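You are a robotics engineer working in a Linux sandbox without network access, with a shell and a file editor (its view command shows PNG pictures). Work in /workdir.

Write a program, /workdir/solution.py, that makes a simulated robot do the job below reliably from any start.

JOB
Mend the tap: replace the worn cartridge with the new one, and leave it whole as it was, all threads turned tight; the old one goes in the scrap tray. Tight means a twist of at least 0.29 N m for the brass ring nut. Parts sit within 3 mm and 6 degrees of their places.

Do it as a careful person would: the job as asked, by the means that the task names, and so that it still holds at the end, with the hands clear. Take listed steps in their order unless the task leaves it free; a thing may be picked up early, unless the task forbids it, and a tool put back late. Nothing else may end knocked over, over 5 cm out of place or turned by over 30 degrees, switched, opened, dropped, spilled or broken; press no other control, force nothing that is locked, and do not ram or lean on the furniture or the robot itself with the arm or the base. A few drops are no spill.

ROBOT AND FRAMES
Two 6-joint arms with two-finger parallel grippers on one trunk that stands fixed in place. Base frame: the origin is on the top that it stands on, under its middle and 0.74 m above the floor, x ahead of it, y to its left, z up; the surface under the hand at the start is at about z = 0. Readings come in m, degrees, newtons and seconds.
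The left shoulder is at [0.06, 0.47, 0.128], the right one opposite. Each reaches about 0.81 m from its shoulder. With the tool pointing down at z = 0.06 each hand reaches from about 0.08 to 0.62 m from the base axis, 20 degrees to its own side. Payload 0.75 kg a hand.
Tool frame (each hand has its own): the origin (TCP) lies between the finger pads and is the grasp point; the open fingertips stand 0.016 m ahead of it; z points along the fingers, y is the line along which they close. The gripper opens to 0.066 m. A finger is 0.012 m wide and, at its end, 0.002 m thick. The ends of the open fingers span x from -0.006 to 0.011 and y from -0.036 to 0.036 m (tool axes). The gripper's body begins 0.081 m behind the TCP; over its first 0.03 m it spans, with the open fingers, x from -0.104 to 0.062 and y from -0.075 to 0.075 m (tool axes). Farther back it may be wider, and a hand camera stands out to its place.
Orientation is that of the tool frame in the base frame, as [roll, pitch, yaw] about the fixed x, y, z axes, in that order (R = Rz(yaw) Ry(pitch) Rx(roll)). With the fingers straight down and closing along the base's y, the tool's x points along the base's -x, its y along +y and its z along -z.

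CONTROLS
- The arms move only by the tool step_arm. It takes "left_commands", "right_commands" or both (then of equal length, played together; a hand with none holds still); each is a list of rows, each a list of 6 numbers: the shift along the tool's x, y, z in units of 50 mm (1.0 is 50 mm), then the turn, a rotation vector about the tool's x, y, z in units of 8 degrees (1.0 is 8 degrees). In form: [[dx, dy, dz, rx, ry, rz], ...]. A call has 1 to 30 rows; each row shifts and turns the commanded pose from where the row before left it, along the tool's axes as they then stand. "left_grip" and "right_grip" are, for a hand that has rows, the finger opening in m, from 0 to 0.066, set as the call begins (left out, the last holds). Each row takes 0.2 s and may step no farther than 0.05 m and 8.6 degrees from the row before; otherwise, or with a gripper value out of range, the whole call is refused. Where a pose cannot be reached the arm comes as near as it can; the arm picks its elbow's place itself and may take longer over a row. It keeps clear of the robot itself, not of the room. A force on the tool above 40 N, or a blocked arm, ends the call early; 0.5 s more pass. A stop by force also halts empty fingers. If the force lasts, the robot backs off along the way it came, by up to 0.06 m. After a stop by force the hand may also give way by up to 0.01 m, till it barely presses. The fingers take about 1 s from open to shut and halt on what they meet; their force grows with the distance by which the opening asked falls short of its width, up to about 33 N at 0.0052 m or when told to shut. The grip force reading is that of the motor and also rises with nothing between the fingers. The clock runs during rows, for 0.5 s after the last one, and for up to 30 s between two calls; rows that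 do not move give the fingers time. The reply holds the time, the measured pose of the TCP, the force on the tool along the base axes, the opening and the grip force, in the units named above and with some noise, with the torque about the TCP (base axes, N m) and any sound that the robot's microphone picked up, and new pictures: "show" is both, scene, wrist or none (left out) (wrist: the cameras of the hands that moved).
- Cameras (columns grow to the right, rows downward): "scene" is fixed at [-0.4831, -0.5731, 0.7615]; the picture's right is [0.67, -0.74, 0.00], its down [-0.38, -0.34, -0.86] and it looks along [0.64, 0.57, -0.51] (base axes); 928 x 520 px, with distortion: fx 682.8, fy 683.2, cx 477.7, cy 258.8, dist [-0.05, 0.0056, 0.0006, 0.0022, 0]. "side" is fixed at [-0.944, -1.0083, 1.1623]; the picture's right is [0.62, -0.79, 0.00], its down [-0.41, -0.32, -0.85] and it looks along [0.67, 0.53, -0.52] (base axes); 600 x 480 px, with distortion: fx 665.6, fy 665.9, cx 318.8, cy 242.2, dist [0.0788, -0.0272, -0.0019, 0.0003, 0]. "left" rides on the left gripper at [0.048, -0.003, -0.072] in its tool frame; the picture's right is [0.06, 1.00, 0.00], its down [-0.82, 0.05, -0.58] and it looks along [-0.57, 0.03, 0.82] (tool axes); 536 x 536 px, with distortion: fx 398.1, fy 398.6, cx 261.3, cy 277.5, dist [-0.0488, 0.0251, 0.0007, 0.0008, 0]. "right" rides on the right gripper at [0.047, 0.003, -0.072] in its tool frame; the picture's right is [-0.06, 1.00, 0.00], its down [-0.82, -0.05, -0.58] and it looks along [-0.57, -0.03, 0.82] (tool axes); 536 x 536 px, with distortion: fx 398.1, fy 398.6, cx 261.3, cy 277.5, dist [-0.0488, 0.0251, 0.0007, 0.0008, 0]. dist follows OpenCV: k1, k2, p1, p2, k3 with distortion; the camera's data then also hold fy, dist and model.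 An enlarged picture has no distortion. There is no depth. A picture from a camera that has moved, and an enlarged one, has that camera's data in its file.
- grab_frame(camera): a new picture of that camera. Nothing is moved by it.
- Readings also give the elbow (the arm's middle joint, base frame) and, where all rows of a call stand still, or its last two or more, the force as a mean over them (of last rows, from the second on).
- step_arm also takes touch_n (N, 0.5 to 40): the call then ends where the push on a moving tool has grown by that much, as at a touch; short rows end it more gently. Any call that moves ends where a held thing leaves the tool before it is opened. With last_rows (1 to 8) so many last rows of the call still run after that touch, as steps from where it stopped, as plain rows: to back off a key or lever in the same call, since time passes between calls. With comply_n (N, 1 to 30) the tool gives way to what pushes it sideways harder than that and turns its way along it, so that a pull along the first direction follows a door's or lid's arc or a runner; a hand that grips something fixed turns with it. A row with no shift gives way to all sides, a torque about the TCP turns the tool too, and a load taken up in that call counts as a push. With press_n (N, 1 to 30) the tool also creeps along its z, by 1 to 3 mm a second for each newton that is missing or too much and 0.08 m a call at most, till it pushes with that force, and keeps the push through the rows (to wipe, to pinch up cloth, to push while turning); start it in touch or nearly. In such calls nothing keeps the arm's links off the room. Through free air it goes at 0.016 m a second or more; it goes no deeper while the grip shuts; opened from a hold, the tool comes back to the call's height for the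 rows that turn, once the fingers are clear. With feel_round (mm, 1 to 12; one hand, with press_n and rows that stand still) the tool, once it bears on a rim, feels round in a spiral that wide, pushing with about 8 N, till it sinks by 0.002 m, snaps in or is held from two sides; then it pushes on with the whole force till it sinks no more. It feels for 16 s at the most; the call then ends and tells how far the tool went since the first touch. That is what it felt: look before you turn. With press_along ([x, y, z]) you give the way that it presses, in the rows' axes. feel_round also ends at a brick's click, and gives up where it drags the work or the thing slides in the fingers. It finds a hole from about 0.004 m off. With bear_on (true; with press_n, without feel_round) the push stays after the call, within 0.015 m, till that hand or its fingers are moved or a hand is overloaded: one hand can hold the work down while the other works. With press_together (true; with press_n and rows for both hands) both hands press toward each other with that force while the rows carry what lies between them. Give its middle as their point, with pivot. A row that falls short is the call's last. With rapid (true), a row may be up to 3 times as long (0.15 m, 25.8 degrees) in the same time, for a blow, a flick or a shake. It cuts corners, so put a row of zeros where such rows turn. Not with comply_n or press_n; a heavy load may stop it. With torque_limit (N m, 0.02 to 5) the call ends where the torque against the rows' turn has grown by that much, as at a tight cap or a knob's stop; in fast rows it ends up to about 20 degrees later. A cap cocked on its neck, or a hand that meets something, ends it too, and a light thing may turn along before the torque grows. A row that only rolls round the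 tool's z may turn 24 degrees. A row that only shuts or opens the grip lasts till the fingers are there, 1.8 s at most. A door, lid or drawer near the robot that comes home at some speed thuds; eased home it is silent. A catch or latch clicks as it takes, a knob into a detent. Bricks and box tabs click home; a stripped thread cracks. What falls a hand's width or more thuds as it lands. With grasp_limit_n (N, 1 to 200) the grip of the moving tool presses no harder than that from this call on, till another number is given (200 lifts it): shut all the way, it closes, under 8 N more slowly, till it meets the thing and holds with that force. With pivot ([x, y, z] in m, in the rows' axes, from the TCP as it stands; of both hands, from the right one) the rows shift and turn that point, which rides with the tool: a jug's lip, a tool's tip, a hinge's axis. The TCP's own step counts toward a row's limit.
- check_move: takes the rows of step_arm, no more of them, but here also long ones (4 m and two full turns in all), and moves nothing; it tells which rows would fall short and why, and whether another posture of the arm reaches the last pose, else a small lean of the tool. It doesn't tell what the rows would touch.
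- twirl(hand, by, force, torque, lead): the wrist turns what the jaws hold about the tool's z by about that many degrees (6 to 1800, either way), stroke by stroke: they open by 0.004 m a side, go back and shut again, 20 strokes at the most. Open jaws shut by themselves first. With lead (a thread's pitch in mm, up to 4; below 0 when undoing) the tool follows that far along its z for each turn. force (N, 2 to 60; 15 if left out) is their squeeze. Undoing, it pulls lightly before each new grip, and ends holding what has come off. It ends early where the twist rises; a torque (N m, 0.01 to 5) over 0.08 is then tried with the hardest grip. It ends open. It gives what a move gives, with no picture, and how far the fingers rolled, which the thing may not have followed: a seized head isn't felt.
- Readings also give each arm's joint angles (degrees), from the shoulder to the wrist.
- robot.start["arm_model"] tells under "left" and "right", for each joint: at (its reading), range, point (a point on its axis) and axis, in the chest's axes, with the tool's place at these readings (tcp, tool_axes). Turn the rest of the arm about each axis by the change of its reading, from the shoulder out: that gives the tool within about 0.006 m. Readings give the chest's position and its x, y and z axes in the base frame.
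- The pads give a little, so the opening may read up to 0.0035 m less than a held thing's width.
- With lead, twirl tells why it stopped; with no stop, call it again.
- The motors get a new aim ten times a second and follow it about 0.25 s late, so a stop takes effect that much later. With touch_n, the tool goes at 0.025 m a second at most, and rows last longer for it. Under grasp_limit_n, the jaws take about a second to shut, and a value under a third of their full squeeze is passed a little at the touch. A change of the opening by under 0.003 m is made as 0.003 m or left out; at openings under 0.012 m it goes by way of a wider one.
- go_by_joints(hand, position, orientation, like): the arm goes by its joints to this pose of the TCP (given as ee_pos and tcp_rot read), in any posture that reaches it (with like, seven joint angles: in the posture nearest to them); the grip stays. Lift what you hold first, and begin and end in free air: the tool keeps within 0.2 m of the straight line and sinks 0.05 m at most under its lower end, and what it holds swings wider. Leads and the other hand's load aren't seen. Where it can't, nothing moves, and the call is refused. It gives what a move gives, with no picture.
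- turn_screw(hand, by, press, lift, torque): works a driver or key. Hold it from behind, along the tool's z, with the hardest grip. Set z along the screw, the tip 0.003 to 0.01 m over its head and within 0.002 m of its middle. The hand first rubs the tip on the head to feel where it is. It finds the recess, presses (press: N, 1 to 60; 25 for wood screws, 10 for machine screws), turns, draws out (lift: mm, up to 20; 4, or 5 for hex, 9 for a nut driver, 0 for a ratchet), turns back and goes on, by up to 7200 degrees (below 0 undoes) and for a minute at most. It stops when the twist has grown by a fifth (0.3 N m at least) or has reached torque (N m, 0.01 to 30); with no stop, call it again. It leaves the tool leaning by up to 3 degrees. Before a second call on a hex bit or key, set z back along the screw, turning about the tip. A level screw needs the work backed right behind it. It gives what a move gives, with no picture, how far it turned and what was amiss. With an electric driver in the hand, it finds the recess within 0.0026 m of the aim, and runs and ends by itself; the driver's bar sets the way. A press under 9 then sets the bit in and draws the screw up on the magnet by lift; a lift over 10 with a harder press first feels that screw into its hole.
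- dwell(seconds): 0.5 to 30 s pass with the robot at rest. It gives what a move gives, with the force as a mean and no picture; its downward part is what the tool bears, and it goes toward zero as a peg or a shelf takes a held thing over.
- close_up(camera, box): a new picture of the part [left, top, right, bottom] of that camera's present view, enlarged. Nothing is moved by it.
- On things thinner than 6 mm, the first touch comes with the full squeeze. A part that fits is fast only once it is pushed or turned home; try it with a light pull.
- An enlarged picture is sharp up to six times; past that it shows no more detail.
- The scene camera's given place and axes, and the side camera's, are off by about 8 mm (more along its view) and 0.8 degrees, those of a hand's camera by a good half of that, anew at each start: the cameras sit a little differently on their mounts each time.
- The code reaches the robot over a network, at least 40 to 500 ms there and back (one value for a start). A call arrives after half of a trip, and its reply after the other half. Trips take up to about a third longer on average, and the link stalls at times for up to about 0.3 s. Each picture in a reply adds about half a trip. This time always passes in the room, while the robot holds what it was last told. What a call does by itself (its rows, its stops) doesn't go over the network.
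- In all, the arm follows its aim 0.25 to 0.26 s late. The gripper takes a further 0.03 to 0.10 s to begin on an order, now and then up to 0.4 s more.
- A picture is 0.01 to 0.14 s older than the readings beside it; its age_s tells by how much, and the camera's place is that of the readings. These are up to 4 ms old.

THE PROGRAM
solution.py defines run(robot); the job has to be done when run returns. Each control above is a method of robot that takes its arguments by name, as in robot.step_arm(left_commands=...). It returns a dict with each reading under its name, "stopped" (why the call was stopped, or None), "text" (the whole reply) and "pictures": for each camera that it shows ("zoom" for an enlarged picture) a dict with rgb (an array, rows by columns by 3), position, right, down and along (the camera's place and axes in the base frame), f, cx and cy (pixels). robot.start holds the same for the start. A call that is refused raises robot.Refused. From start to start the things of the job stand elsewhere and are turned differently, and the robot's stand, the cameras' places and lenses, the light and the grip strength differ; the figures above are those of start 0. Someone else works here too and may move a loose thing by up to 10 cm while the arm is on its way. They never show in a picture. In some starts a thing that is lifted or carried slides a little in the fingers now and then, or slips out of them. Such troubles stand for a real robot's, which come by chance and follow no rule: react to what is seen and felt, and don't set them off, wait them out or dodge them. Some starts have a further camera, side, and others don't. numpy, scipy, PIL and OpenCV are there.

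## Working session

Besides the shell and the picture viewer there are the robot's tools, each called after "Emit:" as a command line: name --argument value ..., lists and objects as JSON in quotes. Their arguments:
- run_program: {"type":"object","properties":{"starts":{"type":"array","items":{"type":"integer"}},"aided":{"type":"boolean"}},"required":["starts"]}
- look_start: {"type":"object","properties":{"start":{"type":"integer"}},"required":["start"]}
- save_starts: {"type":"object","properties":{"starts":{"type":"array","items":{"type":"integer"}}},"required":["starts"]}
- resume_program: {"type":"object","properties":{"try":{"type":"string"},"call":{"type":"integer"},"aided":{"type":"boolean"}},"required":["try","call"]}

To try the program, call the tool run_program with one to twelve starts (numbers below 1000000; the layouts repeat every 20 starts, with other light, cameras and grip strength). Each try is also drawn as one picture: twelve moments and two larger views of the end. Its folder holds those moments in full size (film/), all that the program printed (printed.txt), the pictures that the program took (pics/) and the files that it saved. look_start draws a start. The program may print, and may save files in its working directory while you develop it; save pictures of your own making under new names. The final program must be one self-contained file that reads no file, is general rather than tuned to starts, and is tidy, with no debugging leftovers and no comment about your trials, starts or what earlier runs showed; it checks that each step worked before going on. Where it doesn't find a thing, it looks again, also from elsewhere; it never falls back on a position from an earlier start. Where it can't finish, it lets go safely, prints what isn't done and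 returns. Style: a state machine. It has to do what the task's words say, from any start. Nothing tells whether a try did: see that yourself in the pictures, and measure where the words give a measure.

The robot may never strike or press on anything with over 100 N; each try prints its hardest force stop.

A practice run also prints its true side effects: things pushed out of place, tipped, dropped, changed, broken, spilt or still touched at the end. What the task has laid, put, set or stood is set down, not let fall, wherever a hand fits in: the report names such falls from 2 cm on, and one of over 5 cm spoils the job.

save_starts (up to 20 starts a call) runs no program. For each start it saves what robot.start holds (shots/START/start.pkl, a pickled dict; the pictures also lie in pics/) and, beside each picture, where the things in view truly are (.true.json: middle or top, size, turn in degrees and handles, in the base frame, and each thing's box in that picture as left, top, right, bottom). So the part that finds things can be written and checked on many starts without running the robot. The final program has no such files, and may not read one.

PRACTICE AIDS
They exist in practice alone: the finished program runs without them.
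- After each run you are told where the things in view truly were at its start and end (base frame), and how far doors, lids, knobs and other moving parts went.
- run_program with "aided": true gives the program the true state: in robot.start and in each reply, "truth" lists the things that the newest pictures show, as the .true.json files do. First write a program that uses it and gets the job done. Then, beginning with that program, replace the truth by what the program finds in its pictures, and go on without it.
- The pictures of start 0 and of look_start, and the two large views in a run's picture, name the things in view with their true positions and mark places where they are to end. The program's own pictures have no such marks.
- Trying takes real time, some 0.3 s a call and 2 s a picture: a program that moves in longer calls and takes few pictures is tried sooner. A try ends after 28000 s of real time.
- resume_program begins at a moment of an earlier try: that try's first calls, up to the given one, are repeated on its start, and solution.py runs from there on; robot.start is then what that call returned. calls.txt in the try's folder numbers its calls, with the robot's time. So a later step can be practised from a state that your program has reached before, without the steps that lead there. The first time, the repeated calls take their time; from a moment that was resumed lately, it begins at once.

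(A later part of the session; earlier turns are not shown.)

View /tmp/a.png

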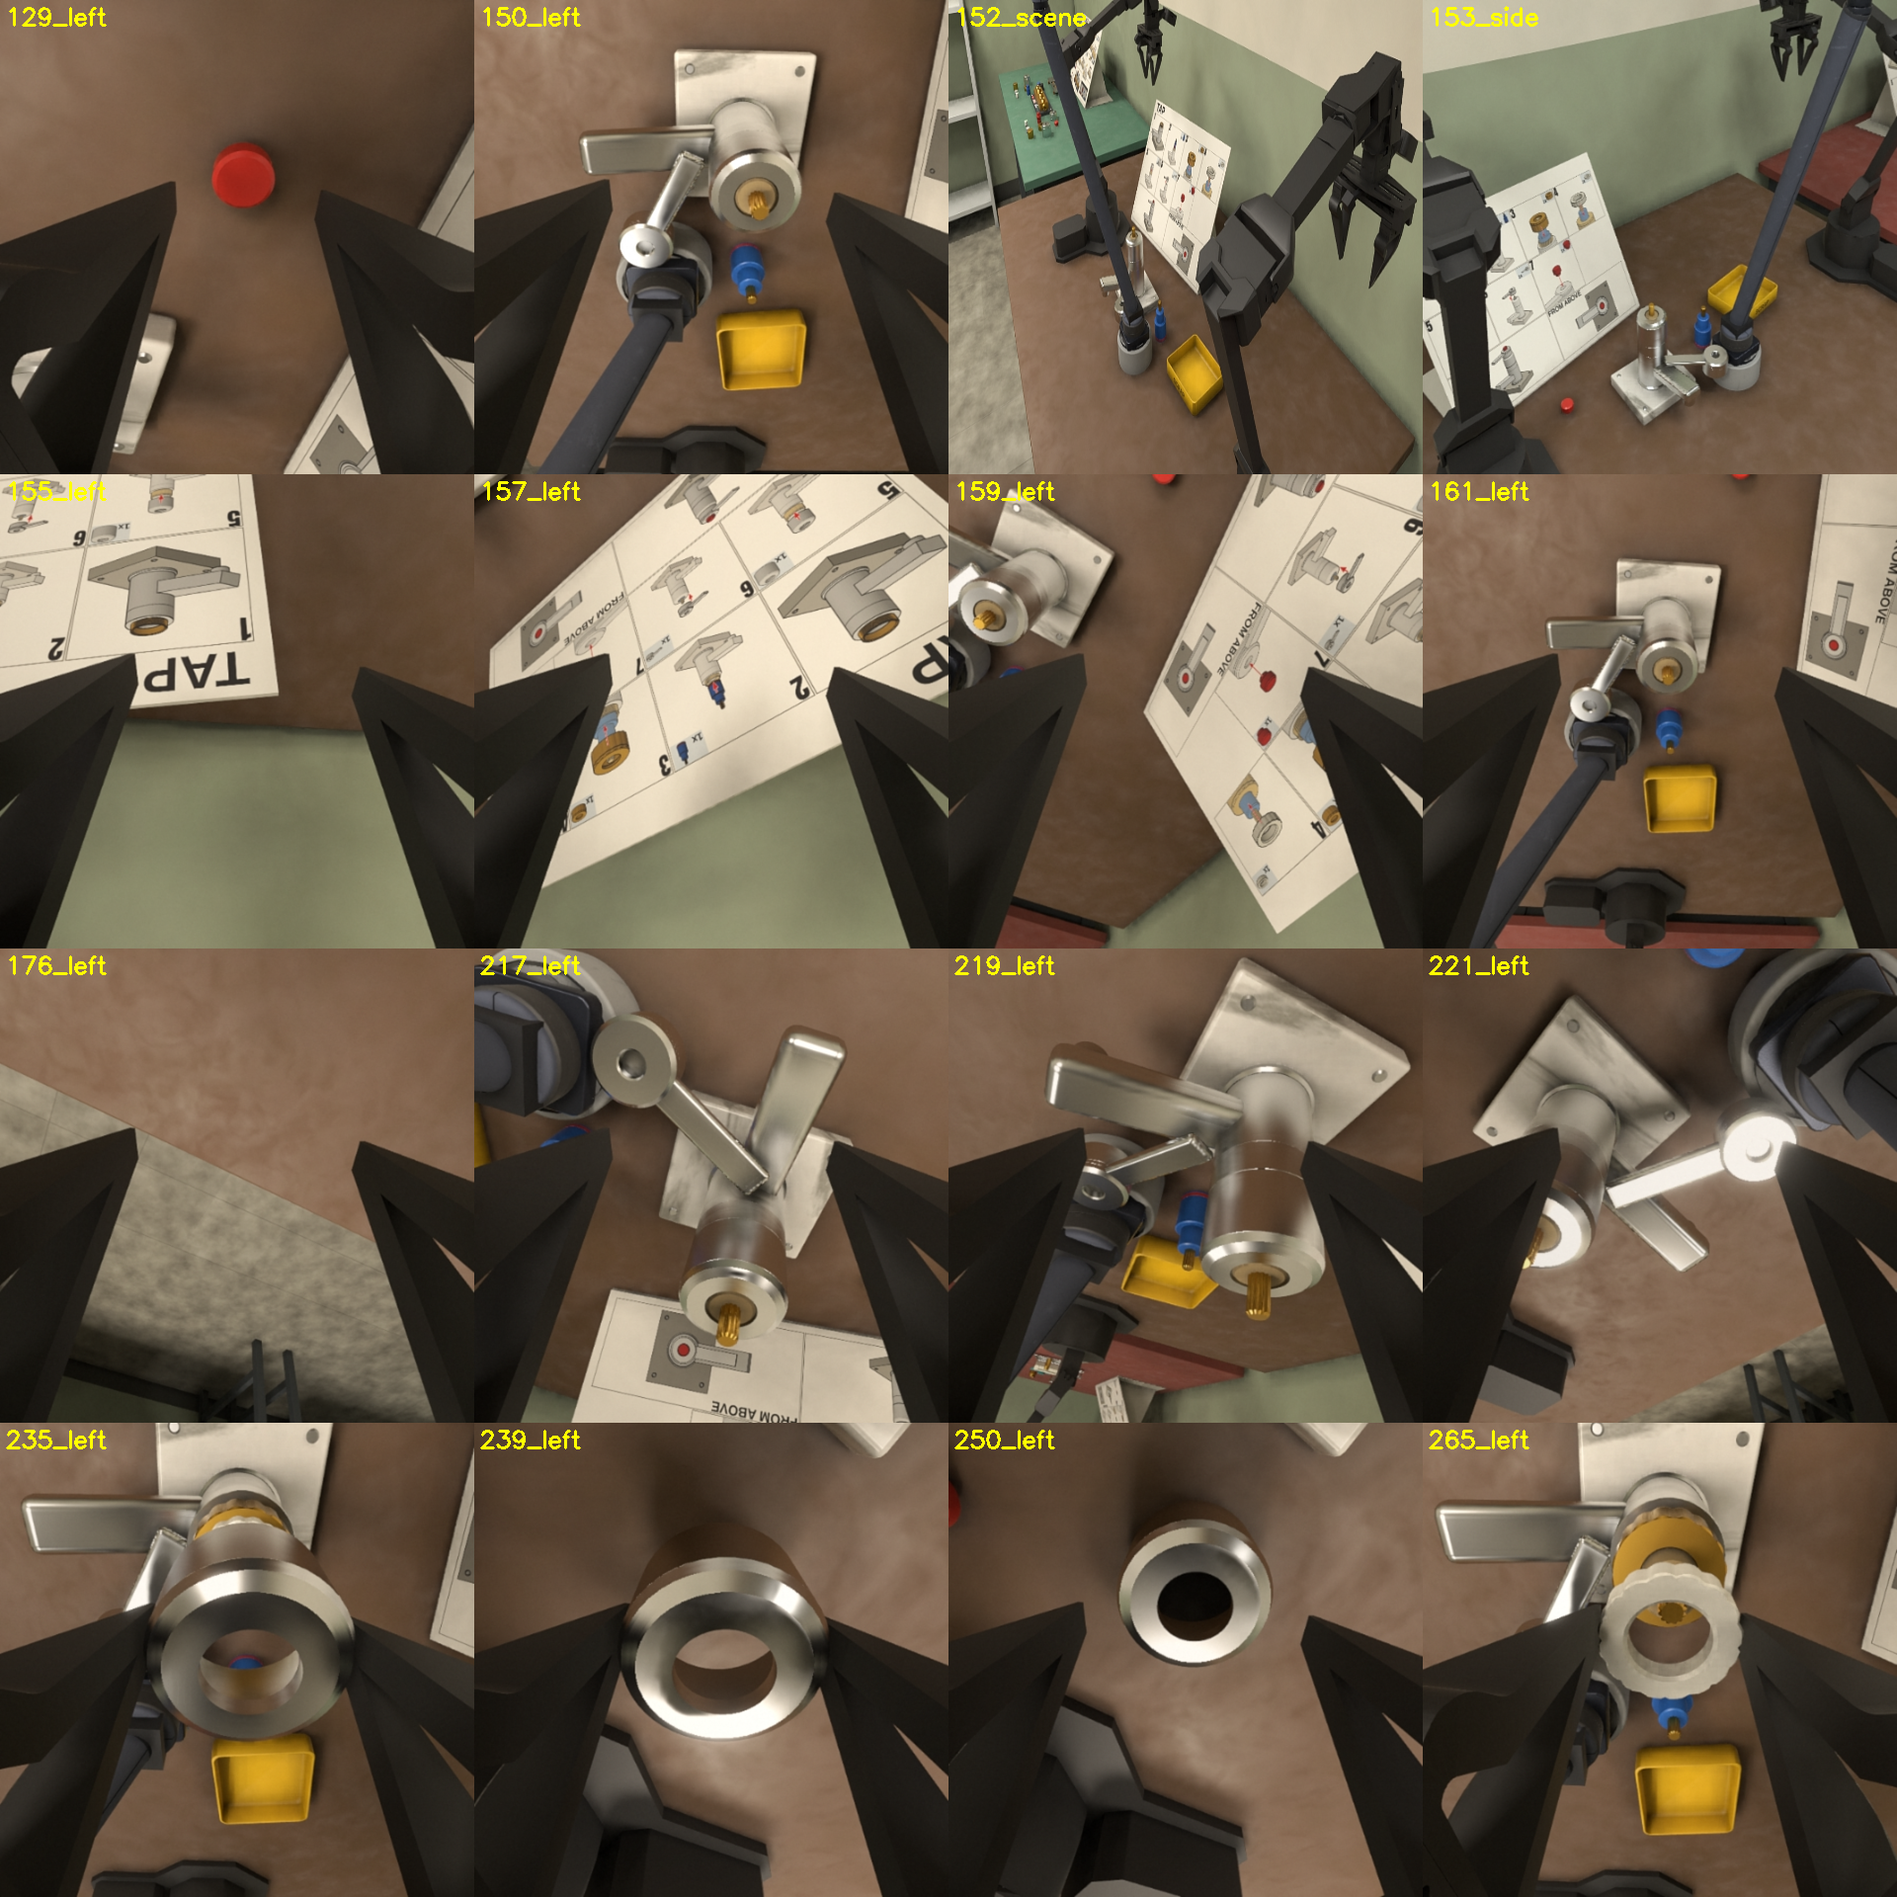

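```bash
cd /workdir; cat src/d_shapes.py
```

```text
# ---------------------------------------------------------------- shapes

YAWS = np.arange(24) * 15 * DEG


def drum(radius, bottom, top):
    """Corner points of a cylinder about z."""
    return np.array([radius * toward(yaw) + UP * z for yaw in YAWS[::2] for z in (bottom, top)])


def brick(low, high):
    return grid(*zip(low, high)).astype(float)


def glints(normals, points, eye, up):
    """Whether polished faces with these normals mirror the room rather than the table."""
    sight = unit(eye - points)
    facing = (normals * sight).sum(-1)
    return (facing > 0.05) & (2 * facing * (normals @ up) - sight @ up > -0.15)


class Turned:
    """A part that is round about its z axis, with the origin at its foot; sizes are given in mm.

    `solids` are the cylinders (radius, bottom, top) that it fills; `rims` are its circular outlines and `creases`
    the circles that also show against the part itself, both as (radius, height). It comes to rest at `tilts`
    (degrees about its x), and drops into these rests by itself when it is let go at one of the `tips`.
    """

    def __init__(self, colour, solids, rims, creases, tilts=(0, 90, 180), tips=(6, 12, 96, 102)):
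        self.colour = colour
        self.solids, self.rims, self.creases = (np.array(rows, float) / 1000 for rows in (solids, rims, creases))
        self.radius, self.height = self.solids[:, 0].max(), self.solids[:, 2].max()
        self.middle = UP * self.height / 2
        self.pieces = [drum(*solid) for solid in self.solids if solid[2] - solid[1] > 0.002]
        self.tilts, self.tips = tilts, tips

    @property
    def hull(self):
        return np.concatenate(self.pieces)

    def lowest(self, pose):
        return apply(pose, self.hull)[:, 2].min()

    def resting(self, axes):
        """Its pose with these axes on the table, the middle over the origin."""
        pose = frame(-axes @ self.middle, axes)
        return raised(pose, -self.lowest(pose))

    def rests(self):
        """Axes for the ways in which it comes to rest on the table."""
        return [turn([tilt * DEG, 0, 0]) for tilt in self.tilts]

    def strewn(self, turns, point):
        """Its poses on a surface at the point, with each of these axes and at all headings."""
        return [upright(point, yaw) @ self.resting(axes) for axes in turns for yaw in self.headings(axes)]

    def releases(self):
        """The poses in which it may be let go, the most upright first."""
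        return [self.resting(turn([side * tilt * DEG, 0, 0]))
                for tilt in sorted(self.tilts + self.tips) for side in ((1, -1) if tilt % 180 else (1,))]

    def spins(self, pose):
        """Whether it is the same to the hand from every heading."""
        return lean_of(pose) < 5 * DEG

    def aliases(self, pose):
        """The poses that are the same as this one, with x about level."""
        if self.spins(pose):
            return pose @ nudges(yaw=YAWS)
        return pose @ nudges(yaw=np.arctan2(-pose[2, 0], pose[2, 1]) + np.array([0, 12, -12, 24, -24, 36, -36]) * DEG)

    def perches(self):
        """Axes for the ways in which it may hang on the tap."""
        return [turn([roll * DEG, 0, 0]) for roll in range(0, 51, 10)]

    def headings(self, axes):
        """The yaws that cover how it may be turned when it lies with these axes."""
        return span(0 if self.spins(axes) else 176 * DEG, 8 * DEG / max(np.sin(lean_of(axes)), 0.2))

    def hides(self, points, eye, margin=0.0):
        return np.any([behind_cylinder(points, eye, radius + margin, bottom - margin, top + margin)
                       for radius, bottom, top in self.solids], axis=0)

    def borders(self, eye, up):
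        """The points of its rims that show against the background."""
        edges = sum((circle_edges(eye, radius, height, self.colour) for radius, height in self.rims), NO_EDGES)
        return self.skyline(edges, eye)

    def skyline(self, edges, eye):
        beyond = edges.points + 0.0005 * edges.normals
        return edges.only(~self.hides(beyond + unit(beyond - eye), eye))

    def outline(self, eye, up):
        """The edges that show from the eye; `up` is the way up in its own frame."""
        edges = sum((circle_edges(eye, *crease, ANY) for crease in self.creases), self.borders(eye, up))
        for radius, bottom, top in self.solids:
            if top - bottom > 0.009 and (self.colour != ANY or abs(up[2]) < 0.7):
                edges += self.skyline(flank_edges(eye, radius, bottom + 0.001, top - 0.001, self.colour), eye)
        return edges.only(~self.hides(edges.points, eye, -0.0004))

    def seen_in(self, base, pose):
        """Its outline at a pose, as a model whose own frame is `base`."""
        within = inverse(base) @ pose
        return lambda eye: self.outline(apply(inverse(within), eye), pose[2, :3]).moved(within)


class Polished(Turned):
    """A chrome part, whose rims show where a face beside them glints."""

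    def borders(self, eye, up):
        edges = sum((circle_edges(eye, radius, height, ANY) for radius, height in self.rims), NO_EDGES)
        ends = UP * np.sign(edges.points[:, 2:] - self.height / 2)
        sides = unit(edges.points * [1, 1, 0])
        return edges.only(glints(ends, edges.points, eye, up) | glints(sides, edges.points, eye, up))


class Lever(Polished):
    """A round hub with a flat handle toward -x."""

    HANDLE = frame([-0.0605, 0, 0.025], turn([0, 8 * DEG, 0]))
    HALF = np.array([0.0365, 0.0097, 0.0027])

    def __init__(self, *sizes):
        super().__init__(*sizes, tips=(28, 35, 42, 97, 104))
        self.middle = np.array([-0.025, 0, 0.017])
        self.pieces.append(apply(self.HANDLE, self.HALF * grid(span(1, 0.5), (-1, 1), (-1, 1))))

    def rests(self):
        sides = [turn([side * np.pi / 2, 0, 0]) @ turn(UP * side * 8.5 * DEG) for side in (1, -1)]
        return [np.eye(3), *sides, turn([0, 4 * DEG, 0]) @ turn([np.pi, 0, 0])]

    def perches(self):
        return [turn([0, pitch * DEG, 0]) @ turn([roll * DEG, 0, 0])
                for pitch in range(-24, 37, 12) for roll in (-20, 0, 20)]

    def headings(self, axes):
        return span(176 * DEG, 8 * DEG)

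    def spins(self, pose):
        return False

    def aliases(self, pose):
        return pose[None]

    def borders(self, eye, up):
        hub = super().borders(eye, up)
        hub = hub.only((hub.points[:, 0] > -0.012) | (abs(hub.points[:, 1]) > 0.013) | (hub.points[:, 2] < 0.01))
        eye, up = apply(inverse(self.HANDLE), eye), up @ self.HANDLE[:3, :3]
        handle, (length, across, thick) = NO_EDGES, np.diag(self.HALF)
        for face, side in ((thick, across), (-thick, across), (across, thick), (-across, thick)):
            if glints(unit(face), face, eye, up):
                for edge in (side, -side):
                    handle += line_edges(eye, face + edge - 0.85 * length, face + edge + 0.85 * length, edge, 24, ANY)
                handle += line_edges(eye, face - length - 0.6 * side, face - length + 0.6 * side, -length, 4, ANY)
        return hub + handle.moved(self.HANDLE)


CARTRIDGE = [(17.5, 0, 36), (16.5, 36, 37), (12, 37, 56), (11, 56, 57), (4.8, 57, 75)]
HUB, HUB_RIMS = [(23.8, 0, 24.5), (21, 24.5, 27)], [(21, 27), (23.6, 24.5), (23.6, 0)]
SHAPES = {
    "worn cartridge": Turned(ANY, CARTRIDGE, [(17.4, 1), (17.4, 36), (11.8, 56)], [(4.8, 74)], (0, 90), (6, 12)),
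    "new cartridge": Turned(BLUE, CARTRIDGE, [(17.4, 6), (17.4, 36), (11.8, 56)], [(4.8, 74)], (0, 90), (6, 12)),
    "ring nut": Turned(YELLOW, [(24.2, 0, 19.3), (23.4, 19.3, 20)], [(24.2, 0.5), (24.1, 19.3), (23.4, 20)],
                       [(12.4, 20), (23.4, 20), (21, 0)]),
    "white ring": Turned(PALE, [(20.6, 0, 9)], [(20.6, 0.5), (20.6, 8.5)], [(12.1, 8.7), (12.1, 0.3)], (0, 90),
                         (20, 40)),
    "dome": Polished(ANY, [(27.3, 0, 34), (25.4, 34, 36.6), (21.5, 36.6, 39)], [(21.5, 39), (25.5, 36.6), (27.2, 0)],
                     [(12.7, 39), (25.5, 0)]),
    "lever": Lever(ANY, HUB, HUB_RIMS, [(8.2, 27), (7, 0)]),
    "lever with button": Lever(ANY, HUB + [(10.7, 27, 36)], HUB_RIMS, [(10.7, 27), (10.7, 35.3), (7, 0)]),
    "button": Turned(RED, [(6.9, 0, 6), (10.7, 6, 15.3), (9.5, 15.3, 16)],
                     [(10.7, 7), (10.7, 15.2), (9.5, 16), (6.8, 0.5)], [(6.7, 0), (10.5, 6)], (0, 53, 90, 180)),
}
ROUGHNESS = 0.0004      # how far the parts' true outlines are from these shapes

PLATE = (0.055, 0.062, 0.018)
SPOUT = ((-0.128, -0.019, 0.04), (0, 0.019, 0.085))
COLLAR_TOP, BUTTON_TOP = 0.111, 0.1745
TRAY = (0.065, 0.055, 0.03)
TRAY_FLOOR = 0.004
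LEAFLET = (0.0965, 0.21, 0.265)
LEAFLET_RIDGE = 0.028


def tap_outline(eye):
    """The whole tap's foot plate and button; its spout points toward -x."""
    plate = slab_edges(eye, PLATE, 0.006, PALE)
    hidden = behind_cylinder(plate.points, eye, 0.031, 0.02, 0.14) | behind_box(plate.points, eye, *SPOUT) \
        | behind_cylinder(plate.points, eye, 0.026, 0.14, 0.168) \
        | behind_box(plate.points, eye, (-0.1, -0.015, 0.15), (0, 0.015, 0.177))
    rim = circle_edges(eye, 0.011, BUTTON_TOP, RED)
    return plate.only(~hidden) + rim.only(((eye - rim.points)[:, :2] * rim.points[:, :2]).sum(1) < 5e-5)


def tap_with_spout(eye):
    """The tap's outline with the sides of its spout, which tell how it is turned."""
    return sum((line_edges(eye, [-0.06, side * 0.015, 0.066], [-0.12, side * 0.015, 0.081], [0, side, 0], 24, PALE)
                for side in (-1, 1)), tap_outline(eye))


def tray_outline(eye):
    edges = slab_edges(eye, TRAY, 0.014, YELLOW)
    return edges.only(edges.kinds == YELLOW)


def leaflet_outline(eye):
    """The printed face of the standing leaflet, which looks toward -x."""
    depth, width, height = LEAFLET
    corners = np.array([[-depth, -width, 0], [-depth, width, 0], [LEAFLET_RIDGE, width, height],
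                        [LEAFLET_RIDGE, -width, height]])
    return sum((line_edges(eye, 0.93 * a + 0.07 * b, 0.07 * a + 0.93 * b, a + b - 2 * corners.mean(0), 12, PALE)
                for a, b in zip(corners, np.roll(corners, -1, 0))), NO_EDGES)


# ---------------------------------------------------------------- finding things

def tap_under(view, button, yaws, tilt):
    """Score and pose of a tap whose button shows where that point does, for a view that may be off by `tilt`."""
    eye, top = view.pose[:3, 3], frame(UP * BUTTON_TOP)
    centres = [upright(eye + (button - eye) * depth, yaw) @ inverse(top)
               for yaw in yaws for depth in 1 + span(tilt, 0.07)]
    tilts = span(tilt, 2 * DEG)
    _, pose = search(view, tap_with_spout, centres, top @ nudges(roll=tilts, pitch=tilts) @ inverse(top), 0.005)
    centres = [frame(unit(button - eye) * depth) @ pose for depth in span(0.012, 0.006)]
    tilts = span(2 * DEG, 0.7 * DEG)
    moves = top @ nudges(roll=tilts, pitch=tilts, yaw=span(6 * DEG, 2 * DEG)) @ inverse(top)
    return search(view, tap_with_spout, centres, moves, 0.002)


def find_leaflet(views):
    """The leaflet's pose that agrees best with all views, and its mean score in the best two."""
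    def scores(poses, stride):
        return np.array([sweep(view, outline, poses, stride) for view in views])

    outline = leaflet_outline(np.array([-1.0, 0.0, 0.6]))
    poses = nudges(np.arange(-0.1, 0.8, 0.03), span(0.8, 0.03), yaw=span(100 * DEG, 10 * DEG))
    shifts = span(0.03, 0.0075)
    around = nudges(shifts, shifts, yaw=span(9 * DEG, 1.5 * DEG))
    poses = np.concatenate([pose @ around for pose in poses[np.argsort(-scores(poses, 0.025).sum(0))[:8]]])
    fine = scores(poses, 0.012)
    best = fine.sum(0).argmax()
    return poses[best], np.sort(fine[:, best])[-2:].mean()


def find_part(view, shape, guess, doubt, tilt=0.7 * DEG, rise=0.002):
    """Fit and pose of a part that lies about as guessed, within `doubt` sideways."""
    pose = level = frame(apply(guess, shape.middle))
    outline = shape.seen_in(level, guess)
    if doubt > 0.005:
        yaws = span(0 if shape.spins(guess) else 12 * DEG, 2 * DEG)
        _, pose = search(view, outline, level @ nudges(yaw=yaws), nudges(span(doubt, 0.002), span(doubt, 0.002)), 0.002)
    shifts = span(min(doubt, 0.003), 0.0005)
    _, pose = search(view, outline, [pose], nudges(shifts, shifts, span(2 * rise, 0.001)), 0.0006)
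    spread = spread_of((0.003, 0.003, rise), (tilt, tilt, 3 * DEG))
    fit = Fit(view, outline, at_height(pose, level[2, 3]), spread, pose, roughness=ROUGHNESS)
    return fit, upright(fit.pose[:3, 3], yaw_of(fit.pose)) @ inverse(level) @ guess


def make_out(views, shape, guesses, doubt, depth, tilt):
    """Share and pose of a part that lies like one of the guesses, within `doubt` sideways and `depth` in height.

    Each view proposes poses; those on which all views agree best are refined, by up to twice `tilt`, and fitted.
    """
    def best_of(views, pose, moves, stride):
        level = frame(apply(pose, shape.middle))
        outline, poses = shape.seen_in(level, pose), level @ moves
        outlines = [outline(view.pose[:3, 3] - level[:3, 3]).sparse() for view in views]
        scores = sum(sweep(view, edges, poses, stride, 0.6) * len(edges) ** 0.5 for view, edges in zip(views, outlines))
        return scores.max(), poses[scores.argmax()] @ inverse(level) @ pose

    def leading(scored, count):
        """The best poses, so many of each tilt."""
        tilts = {}
        for _, pose in sorted(scored, key=lambda each: -each[0]):
            tilts.setdefault(round(tilt_of(pose) / (25 * DEG)), []).append(pose)
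        return [pose for poses in tilts.values() for pose in poses[:count]]

    stride, agreed, fitted = min(0.004, shape.radius / 4), [], []
    sideways, near = nudges(span(doubt, stride), span(doubt, stride)), span(stride, stride / 2)
    for view in views:
        for pose in leading((best_of([view], guess, sideways, stride) for guess in guesses), 6):
            sight = apply(pose, shape.middle) - view.pose[:3, 3]
            moves = [frame(sight * rise / sight[2]) @ nudges(near, near) for rise in span(depth, stride / 2)]
            agreed.append(best_of(views, pose, np.concatenate(moves), stride / 2))
    near, tilts = span(0.0015, 0.0015), span(tilt, 4 * DEG)
    for pose in leading(agreed, 4):
        for _ in range(2):
            _, pose = best_of(views, pose, nudges(near, near, near, tilts, tilts, span(4 * DEG, 4 * DEG)), 0.0015)
        fits = [find_part(view, shape, pose, 0.003, 2 * DEG, 0.001)[0] for view in views]
        fitted.append((sum(fit.support for fit in fits), np.mean([fit.share for fit in fits]), pose))
    return max(fitted, key=lambda each: each[0])[1:]


def find_held(view, shape, tool, taken):
    """Share and pose of a held part, and whether it has slid or turned between the pads from its pose `taken`."""
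    pads, fitted = tool @ frame(PAD), []
    for reach, stride, swings in ((0.003, 0.0005, (0,)), (0.012, 0.001, span(28 * DEG, 4 * DEG))):
        shifts, slid = span(reach, stride), len(swings) > 1
        spread = spread_of((0.002, 0.0004, 0.002), np.array([0.3, 2 if slid else 1, 2]) * DEG)
        for swing in nudges(pitch=swings):
            outline = shape.seen_in(pads, pads @ swing @ inverse(pads) @ taken)
            _, start = search(view, outline, [pads], nudges(x=shifts, z=shifts), stride + 0.0001)
            fit = Fit(view, outline, start if slid else pads, spread, start, roughness=ROUGHNESS / 2)
            change = step_of(inverse(pads) @ fit.pose @ swing)
            merit = fit.share - slid * (0.135 + 4 * norm(change[:3]) + 0.1 * norm(change[3:]))
            fitted.append((merit, fit.share, fit.pose @ swing @ inverse(pads) @ taken, slid))
    return max(fitted, key=lambda each: each[0])[1:]


def find_tray(view, guess, doubt):
    """Score and pose of the tray within `doubt` of the guess."""
    shifts = span(doubt, 0.008)
    centres = guess @ nudges(yaw=span(90 * DEG, 9 * DEG))
    _, pose = search(view, tray_outline, centres, nudges(shifts, shifts), 0.008, 0.55)
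    shifts = span(0.008, 0.002)
    return search(view, tray_outline, [pose], nudges(shifts, shifts, yaw=span(9 * DEG, 3 * DEG)), 0.003, 0.55)
```

```bash
cd /workdir; cat src/z_dev.py; cat dev/drops.py; cat dev/tl.py; cat dev/ed.py
```

```text
# DEV
import pickle, traceback, time as _time
np.set_printoptions(precision=1, suppress=True, linewidth=220)
LOG=open('log.txt','w',buffering=1)
_print=print
def log(*a): _print(*a,file=LOG)
DEV=dict(t=0,truth={},pic=0,M=None,recs=[],n=0)
def _wrap(cls,name,after=None,before=None):
    f=getattr(cls,name)
    def g(self,*a,**k):
        if before: before(self,*a,**k)
        r=f(self,*a,**k)
        if after: after(self,r,*a,**k)
        return r
    setattr(cls,name,g)
def rel(P):
    M=DEV['M']; P=inverse(M.tap)@P if M.survey else P
    return '%s tilt%s hd%.0f'%(P[:3,3]*1e3,P[:2,2]/DEG,heading_of(P)/DEG if P[2,2]<0 else yaw_of(P)/DEG)
def held(s):
    p=DEV['M'].part
    return 'held '+rel(s.pose@inverse(p.grip.pose)) if p is not None and p.grip is not None else ''
def _read(s,r,reply):
    DEV['t']=reply['time']; s.last=reply
    if reply.get('truth'): DEV['truth']={t['name']:t for t in reply['truth'] if 'centre' in t}
    x=[l for l in reply['text'].split('\n') if not l.startswith(('left','right','chest','time','stops so'))]
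    if reply['stopped'] or x: log('    ! t%.0f'%reply['time'],reply['stopped'],x)
_wrap(Arm,'read',_read)
TN={'worn cartridge':'worn cartridge','new cartridge':'new cartridge','ring nut':'brass ring nut','white ring':'white','dome':'chrome dome','lever':'tap lever','button':'red index button'}
def tru(part):
    if part is None: return ''
    return [(t['centre'],t['foot_top_z'][0],t['yaw'],t['tilt']) for n,t in DEV['truth'].items() if TN[part.name] in n]
def _look(s,v):
    DEV['pic']+=1; DEV['view']=v; v.n=DEV['pic']
    p=DEV['frame']['pictures'][s.hand]; M=DEV['M']
    if DEV['frame'].get('truth'): DEV['truth']={t['name']:t for t in DEV['frame']['truth'] if 'centre' in t}
    DEV['recs'].append(dict(n=v.n,t=DEV['t'],state=DEV.get('state'),part=M.part and M.part.name,hand=s.hand,pics={'p':dict({k:x for k,x in p.items() if k!='rgb'},png=cv2.imencode('.png',p['rgb'][:,:,::-1])[1])},tool=s.pose,mount=s.mount,width=s.width,tap=M.survey and M.tap,truth=DEV['frame'].get('truth'),grip=M.part and M.part.grip and M.part.grip.pose,taken=M.part and M.part.taken and M.part.taken.pose,pose=M.part and M.part.pose,q=s.q))
_wrap(Arm,'look',_look)
def _fit(s,r,view,outline,expected,*a,**k):
    if not hasattr(view,'n') or DEV.get('quiet'): return
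    DEV['recs'][view.n-1].setdefault('fits',[]).append((s.pose,s.share))
    log('    fit#%d %.2f d%s at'%(view.n,s.share,step_of(inverse(expected)@s.pose)*[1e3,1e3,1e3,57,57,57]),rel(s.pose),tru(DEV['M'].part))
_wrap(Fit,'__init__',_fit)
def _move(s,r,*a,**k):
    if k.get('force') is not None: log('      step',rel(s.pose),'load %.1f F %.1f w%.1f'%(k['force'],s.force,s.width*1e3))
_wrap(Arm,'move',_move)
_wrap(Arm,'push',lambda s,r,t,*a,**k:log('    push to %.1f'%(t[2,3]*1e3),a,'left %.1f'%(r*1e3),rel(s.pose),'F %.1f'%s.force,held(s)))
_wrap(Arm,'settle',lambda s,r,t,*a,**k:log('    settle',rel(s.pose),'miss',(s.pose-t)[:3,3]*1e3))
_wrap(Arm,'grip',lambda s,r,o:log('    grip %.0f -> %.1f'%(o*1e3,s.width*1e3),s.last[s.hand+'_gripper_force']))
_wrap(Arm,'spin',lambda s,r,a,*x,**k:log('    spin %.1f'%(a/DEG),r,'T %.2f'%s.twist,rel(s.pose)))
_wrap(Room,'travel',lambda s,r,arm,t,*a,**k:log('    travel',arm.hand,rel(arm.pose),'t%.0f'%DEV['t']))
def _fn(name,fmt):
    f=globals()[name]
    def g(*a,**k):
        r=f(*a,**k); log('    '+name,fmt(r)); return r
    globals()[name]=g
_fn('find_leaflet',lambda r:(r[0][:2,3]*1e3,round(yaw_of(r[0])/DEG-90),round(r[1],2)))
_fn('find_tray',lambda r:(round(r[0],2),r[1][:2,3]*1e3,round(yaw_of(r[1])/DEG)))
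_fn('tap_under',lambda r:(round(r[0],2),r[1][:2,3]*1e3,round(yaw_of(r[1])/DEG)))
_fn('find_mount',lambda r:None if r is None else r[:3,3]*1e3)
_wrap(Arm,'forget_aim',before=lambda s:log('    FORGET',(s.aim-s.neutral(s.q))/DEG,s.q/DEG))
def _sq(f):
    def g(s,*a):
        DEV['quiet']=True
        try: return f(s,*a)
        finally: DEV['quiet']=False
    return g
Mender.sight_tap=_sq(Mender.sight_tap)
_wrap(Survey,'add',lambda s,r,a,v,f:log('    share %.2f'%f.share))
_wrap(Mender,'sight_tap',lambda s,r,*a:log('  sight',s.arm.hand,a,'%.1f'%(r*1e3),s.tap[:2,3]*1e3,'%.1f'%(yaw_of(s.tap)/DEG)))
def _state(name):
    def before(s,*a):
        DEV['state']=name
        if name!='plan': log('== %s %s t%.0f cpu%.0f'%(name,s.part.name if s.part else '',DEV['t'],_time.process_time()))
    _wrap(Mender,name,before=before)
for _n in 'look_round find_tap calibrate take_stock plan take_off unscrew pick_up lay_down put_on press_home inspect screw_on tighten find recover finish give_up'.split(): _state(_n)
def print(*a): _print(*a); log('TROUBLE',*a,'t%.0f'%DEV['t'])
def _quiet(name,after):
    f=globals()[name]
    def g(*a,**k):
        q=DEV.get('quiet'); DEV['quiet']=True; t=_time.process_time()
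        try: r=f(*a,**k)
        finally: DEV['quiet']=q
        if not q: after(r,_time.process_time()-t,*a)
        return r
    globals()[name]=g
def _name(shape): return next(n for n,s in SHAPES.items() if s is shape)
TN['lever with button']='tap lever'
def _note(view,shape,r): DEV['recs'][view.n-1].update(part=_name(shape)); DEV['recs'][view.n-1].setdefault('fits',[]).append((r[1],r[0]))
def _d(a,b): return '%s %s'%((b-a)[:3,3]*1e3,turn_of(b[:3,:3]@a[:3,:3].T)/DEG)
_quiet('find_part',lambda r,t,view,shape,guess,*a:(_note(view,shape,(r[0].share,r[1])),log('    part#%d %.2f d'%(view.n,r[0].share),_d(guess,r[1]),'at',rel(r[1]),'tilt %.0f'%(tilt_of(r[1])/DEG),tru(DEV['M'].part))))
_quiet('find_held',lambda r,t,view,shape,tool,taken:(_note(view,shape,r),log('    held#%d %.2f %s d'%(view.n,r[0],'SLID' if r[2] else ''),_d(inverse(tool)@taken,inverse(tool)@r[1]),'tilt %.0f'%(tilt_of(r[1])/DEG),tru(DEV['M'].part))))
_quiet('make_out',lambda r,t,views,shape,g,*a:([_note(v,shape,r) for v in views],log('  MADE OUT',[v.n for v in views],len(g),'%.2f'%r[0],apply(r[1],shape.middle)*1e3,'tilt %.0f cpu %.0f'%(tilt_of(r[1])/DEG,t),[x for n,x in ((n,(t['centre'],t['tilt'])) for n,t in DEV['truth'].items()) if TN[_name(shape)] in n])))
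_wrap(Room,'strays',lambda s,r,v,sh:log('    strays#%s'%getattr(v,'n',''),[p[:2]*1e3 for p in r]))
def _lean(t): return 'lean %.0f (x%+.2f y%+.2f)'%(lean_of(t)/DEG,t[2,0],t[2,1])
_wrap(Planner,'way',lambda s,r,**k:log('  NO WAY') if r is None else log('  WAY',r[0].hand,'grip',next(i for i,g in enumerate(s.part.grips) if g is r[1]),_lean(r[2]),'from tilt %.0f'%(tilt_of(s.part.pose)/DEG),'cpu%.0f'%_time.process_time()))
_wrap(Mender,'place_for',lambda s,r:log('  PLACE',s.arm.hand,r[:3,3]*1e3,_lean(r),'tilt %.0f'%(tilt_of(r@inverse(s.part.grip.pose))/DEG),'cpu%.0f'%_time.process_time()))
_wrap(Mender,'take_stock',lambda s,r:log('  lever yaw %.1f'%(s.lever.yaw/DEG),'errors',[a.errors/DEG for a in s.arms]))
class _Robot:
    def __init__(s,r): s.r=r
    def __getattr__(s,n): return getattr(s.r,n)
    def grab_frame(s,**k): DEV['frame']=s.r.grab_frame(**k); return DEV['frame']
def run(robot):
    robot=_Robot(robot)
    M=DEV['M']=Mender.__new__(Mender); M.survey=None
    try:
        M.__init__(robot); M.run()
    except Exception:
        log(traceback.format_exc()); _print('CRASH',traceback.format_exc()[-150:])
    pickle.dump(DEV['recs'],open('rec.pkl','wb'))
    pickle.dump(dict(cells=M.room.cells,free=M.room.free,solids={n:[x.points for x in s] for n,s in M.room.solids.items()}),open('room.pkl','wb'))
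import pickle,glob,re,sys,numpy as np
for d in sorted(glob.glob('runs/0[23]*_start*')):
    if int(d[5:8])<int(sys.argv[1]): continue
    try: R=pickle.load(open(d+'/rec.pkl','rb'))
    except Exception: continue
    st=None
    for l in open(d+'/log.txt'):
        if l.startswith('=='): st=l.strip()
        if l.startswith('TROUBLE') and ('left the tool' in l or 'left the fingers' in l):
            t=float(l.split()[-1][1:]); row=re.search(r'row (\d+)',l)
            def known(rs):
                K={}
                for r in rs:
                    for x in r['truth'] or []:
                        if 'centre' in x: K[x['name']]=np.array(x['centre'])
                return K
            a=known([r for r in R if r['t']<t]); b=known([r for r in R if t<r['t']<t+30])
            mv=['%s z%.2f->%.2f d%.2f'%(n.split()[-1],a[n][2],b[n][2],np.linalg.norm((a[n]-b[n])[:2])) for n in b if n in a and np.linalg.norm(a[n]-b[n])>0.004]
            print(d[5:],st[3:].split(' t')[0],'dt%.0f'%(t-float(st.split(' t')[-1].split()[0])),row and row.group(1),mv)
import numpy as np, cv2, pickle, json, glob
from scipy.spatial.transform import Rotation as Rot
np.set_printoptions(precision=4, suppress=True, linewidth=170)
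def loadpic(base):
    p=json.load(open(base+'.json')); p['rgb']=cv2.imread(base+'.png')[:,:,::-1].copy(); return p
def loadrec(path):
    d=pickle.load(open(path,'rb'))
    for e in d:
        for p in e['pics'].values():
            if 'png' in p: p['rgb']=cv2.imdecode(p.pop('png'),1)[:,:,::-1].copy()
    return d
def ray(p,uv):
    K=np.array([[p['f'],0,p['cx']],[0,p.get('fy',p['f']),p['cy']],[0,0,1]])
    n=cv2.undistortPoints(np.array(uv,float).reshape(-1,1,2),K,np.array(p.get('dist',[0]*5),float)).reshape(-1,2)
    return n[:,:1]*np.array(p['right'])+n[:,1:]*np.array(p['down'])+np.array(p['along'])
def onz(p,uv,z):
    r=ray(p,uv); o=np.array(p['position']); return o+r*((z-o[2])/r[:,2:])
import os
def edit(path,*pairs):
    path=os.path.join('/workdir/src',path); s=open(path).read()
    for a,b in zip(pairs[::2],pairs[1::2]):
        if s.count(a)!=1: print('!!',s.count(a),'x',repr(a[:70])); continue
        s=s.replace(a,b)
    open(path,'w').write(s)
def swap(path,start,end,new):
    path=os.path.join('/workdir/src',path); s=open(path).read(); a=s.index(start); b=s.index(end,a+1) if end else len(s)
    open(path,'w').write(s[:a]+new+s[b:])
```

```bash
cd /workdir; sed -i "s#runs/0\[23\]\*_start\*#runs/0[2-9]*_start*#" dev/drops.py; python3 dev/drops.py 20 | cut -c1-150; ls -d runs/0[2-9]*_start* | wc -l; cat src/b_cam.py | sed -n 1,140p
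```

```text
020_start6 take_off lever dt27 6 []
021_start4 lay_down worn cartridge dt6 17 []
021_start6 pick_up lever dt14 5 []
023_start11 pick_up new cartridge dt24 4 []
028_start17 lay_down new cartridge dt3 6 ['cartridge z0.06->0.02 d0.05']
030_start32 lay_down button dt5 8 ['button z0.21->0.01 d0.10']
031_start45 put_on lever dt2 4 ['lever z0.05->0.02 d0.00']
032_start47 lay_down worn cartridge dt5 17 ['cartridge z0.16->0.02 d0.22']
033_start56 unscrew ring nut dt140 6 ['nut z0.11->0.12 d0.00']
034_start62 put_on new cartridge dt3 6 ['cartridge z0.07->0.02 d0.05']
034_start63 put_on lever dt3 5 ['lever z0.05->0.02 d0.08']
035_start65 pick_up new cartridge dt32 6 ['cartridge z0.04->0.04 d0.19']
035_start65 pick_up new cartridge dt18 6 ['cartridge z0.04->0.04 d0.18']
035_start66 lay_down lever dt5 14 ['lever z0.19->0.01 d0.11', 'button z0.01->-0.73 d0.83']
035_start66 put_on new cartridge dt5 16 ['cartridge z0.06->0.02 d0.10']
036_start75 lay_down lever dt7 26 ['lever z0.19->0.01 d0.29']
037_start78 lay_down worn cartridge dt3 5 ['cartridge z0.07->0.02 d0.07']
038_start87 lay_down white ring dt8 1 []
038_start89 put_on lever dt3 5 ['lever z0.05->0.02 d0.06']
038_start90 lay_down lever dt3 5 ['lever z0.18->0.01 d0.25']
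041_start222 put_on ring nut dt4 13 ['nut z0.04->0.01 d0.03']
041_start227 lay_down dome dt9 5 []
139
# ---------------------------------------------------------------- pictures

# How an edge shows: the colour weights that fall from inside to outside; ANY is any change of colour.
PALE, RED, BLUE, YELLOW, DARK, ANY = range(6)
CONTRAST = np.array([[0, 0, 1], [1, -1, 0], [-0.7, 0, 0.7], [0.5, 0.3, -0.8], [-1, 0, 0], [0, 0, 0]])


class View:
    """A picture and the pose of its camera (x right, y down, z along)."""

    def __init__(self, picture):
        axes = rigid(np.array([picture["right"], picture["down"], picture["along"]], float).T)
        self.pose = frame(picture["position"], axes)
        self.focal = np.array([picture["f"], picture.get("fy", picture["f"])], float)
        self.centre = np.array([picture["cx"], picture["cy"]], float)
        self.dist = np.array(picture.get("dist", np.zeros(5)), float)
        self.rgb = np.asarray(picture["rgb"]).astype(np.float32)
        self.size = np.array(self.rgb.shape[1::-1])
        self.hidden = np.zeros(self.rgb.shape[:2], np.float32)

    @lru_cache(maxsize=8)
    def blurred(self, width):
        return cv2.GaussianBlur(self.rgb, (0, 0), width)

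    def project(self, points):
        """Pixels of points given in the camera's own frame."""
        flat = points[..., :2] / np.maximum(points[..., 2:], 1e-3)
        x, y = flat[..., 0], flat[..., 1]
        k1, k2, p1, p2, k3 = self.dist
        r2 = np.minimum(x * x + y * y, 2.0)
        bulge = 1 + r2 * (k1 + r2 * (k2 + r2 * k3))
        bent = [x * bulge + 2 * p1 * x * y + p2 * (r2 + 2 * x * x), y * bulge + p1 * (r2 + 2 * y * y) + 2 * p2 * x * y]
        return np.stack(bent, -1) * self.focal + self.centre

    def pixels(self, points):
        return self.project(apply(inverse(self.pose), points))

    def scale(self, point):
        """Pixels per metre at a point of the base frame."""
        return self.focal[0] / max(apply(inverse(self.pose), point)[2], 0.03)

    def on_level(self, pixel, height):
        """The point at that height which shows at the pixel."""
        matrix = np.array([[self.focal[0], 0, self.centre[0]], [0, self.focal[1], self.centre[1]], [0, 0, 1]])
        flat = cv2.undistortPoints(np.array(pixel, float).reshape(1, 1, 2), matrix, self.dist).ravel()
        ray, eye = self.pose[:3, :3] @ np.r_[flat, 1], self.pose[:3, 3]
        return eye + ray * (height - eye[2]) / min(ray[2], -1e-3)

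    @staticmethod
    def sample(image, pixels):
        rows = np.clip(pixels, -9, 9999).reshape(-1, pixels.shape[-2], 2).astype(np.float32)
        values = cv2.remap(image, rows[..., 0], rows[..., 1], cv2.INTER_LINEAR, borderMode=cv2.BORDER_REPLICATE)
        return values.reshape(pixels.shape[:-1] + image.shape[2:])

    def shows(self, pixels, margin=3):
        inside = ((pixels > margin) & (pixels < self.size - 1 - margin)).all(-1)
        return inside & (self.sample(self.hidden, pixels) < 0.5)

    def hide(self, points, margin=0.0):
        """Rule out the part of the picture that a body with these corner points covers."""
        points = points[apply(inverse(self.pose), points)[:, 2] > 0.01]
        if len(points) > 2:
            corners = cv2.convexHull(np.round(self.pixels(points)).astype(np.int32))
            cv2.fillConvexPoly(self.hidden, corners, 1.0)
            cv2.polylines(self.hidden, [corners], True, 1.0, 1 + int(2 * margin * self.scale(points.mean(0))))

    def across(self, pixels, normals, reach):
        """Colours along each normal in half-pixel steps, smoothed along the edge."""
        steps = np.arange(-reach, reach + 0.01, 0.5)
        lines = pixels[:, None] + steps[None, :, None] * normals[:, None]
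        along = normals[:, None, ::-1] * [1, -1]
        return steps, sum(self.sample(self.rgb, lines + k * along) for k in (-1.5, -0.5, 0.5, 1.5)) / 4

    def coloured(self, colour):
        r, g, b = self.blurred(0.8).transpose(2, 0, 1)
        return {RED: r - np.maximum(g, b) > 0.5 * (r + 20), BLUE: b - r > 0.35 * (b + 20),
                YELLOW: (np.minimum(r, g) - b > 0.55 * (g + 20)) & (g > 0.55 * r)}[colour]

    def against(self, points):
        """Two masks: what has the tint seen at most of these points, and what has another and is not dark."""
        pixels = self.pixels(points)[:, None]
        pixels = pixels[self.shows(pixels)[:, 0]]
        if len(pixels) < 150:
            return np.zeros((2, *self.hidden.shape), bool)
        colours = self.blurred(1.0) + 5
        usual, light = np.median(self.sample(colours, pixels)[:, 0], 0), colours.sum(-1)
        alike = np.linalg.norm(colours / light[..., None] - usual / usual.sum(), axis=-1) < 0.05
        return alike, ~alike & (light > 0.6 * usual.sum()) & (self.hidden < 0.5)

    def blobs(self, mask, height, width):
        """Points at that height where a patch of the mask shows, about `width` across."""
        _, _, stats, middles = cv2.connectedComponentsWithStats(mask.astype(np.uint8))
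        points = [(self.on_level(middle, height), area) for middle, area in zip(middles[1:], stats[1:, 4]) if area > 15]
        return [point for point, area in points if 0.4 < np.sqrt(area) / (width * self.scale(point)) < 1.7]

    def buttons(self):
        return self.blobs(self.coloured(RED), BUTTON_TOP, 0.02)


# ---------------------------------------------------------------- outlines

class Edges:
    """Points on a model's edges, their outward normals and how each shows."""

    def __init__(self, points, normals, kinds):
        self.points, self.normals = points, normals
        self.kinds = np.broadcast_to(kinds, len(points))

    def __len__(self):
        return len(self.points)

    def __add__(self, other):
        return Edges(np.r_[self.points, other.points], np.r_[self.normals, other.normals],
                     np.r_[self.kinds, other.kinds])

    def only(self, keep):
        return Edges(self.points[keep], self.normals[keep], self.kinds[keep])

    def sparse(self):
        return self.only(slice(0, None, 2))

    def moved(self, pose):
        return Edges(apply(pose, self.points), self.normals @ pose[:3, :3].T, self.kinds)


NO_EDGES = Edges(np.zeros((0, 3)), np.zeros((0, 3)), ANY)


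def line_edges(eye, start, end, outward, count, kind, rounding=0.0):
    start, end = np.array(start, float), np.array(end, float)
    normal = unit(np.cross(end - start, eye - start))
    normal *= np.sign(normal @ outward)
    points = start + np.linspace(0, 1, count)[:, None] * (end - start) + rounding * normal
    return Edges(points, np.tile(normal, (count, 1)), kind)


def circle_edges(eye, radius, height, kind, count=48):
    angles = np.arange(count) * 2 * np.pi / count
    outward = np.c_[np.cos(angles), np.sin(angles), 0 * angles]
    points = outward * radius + UP * height
```

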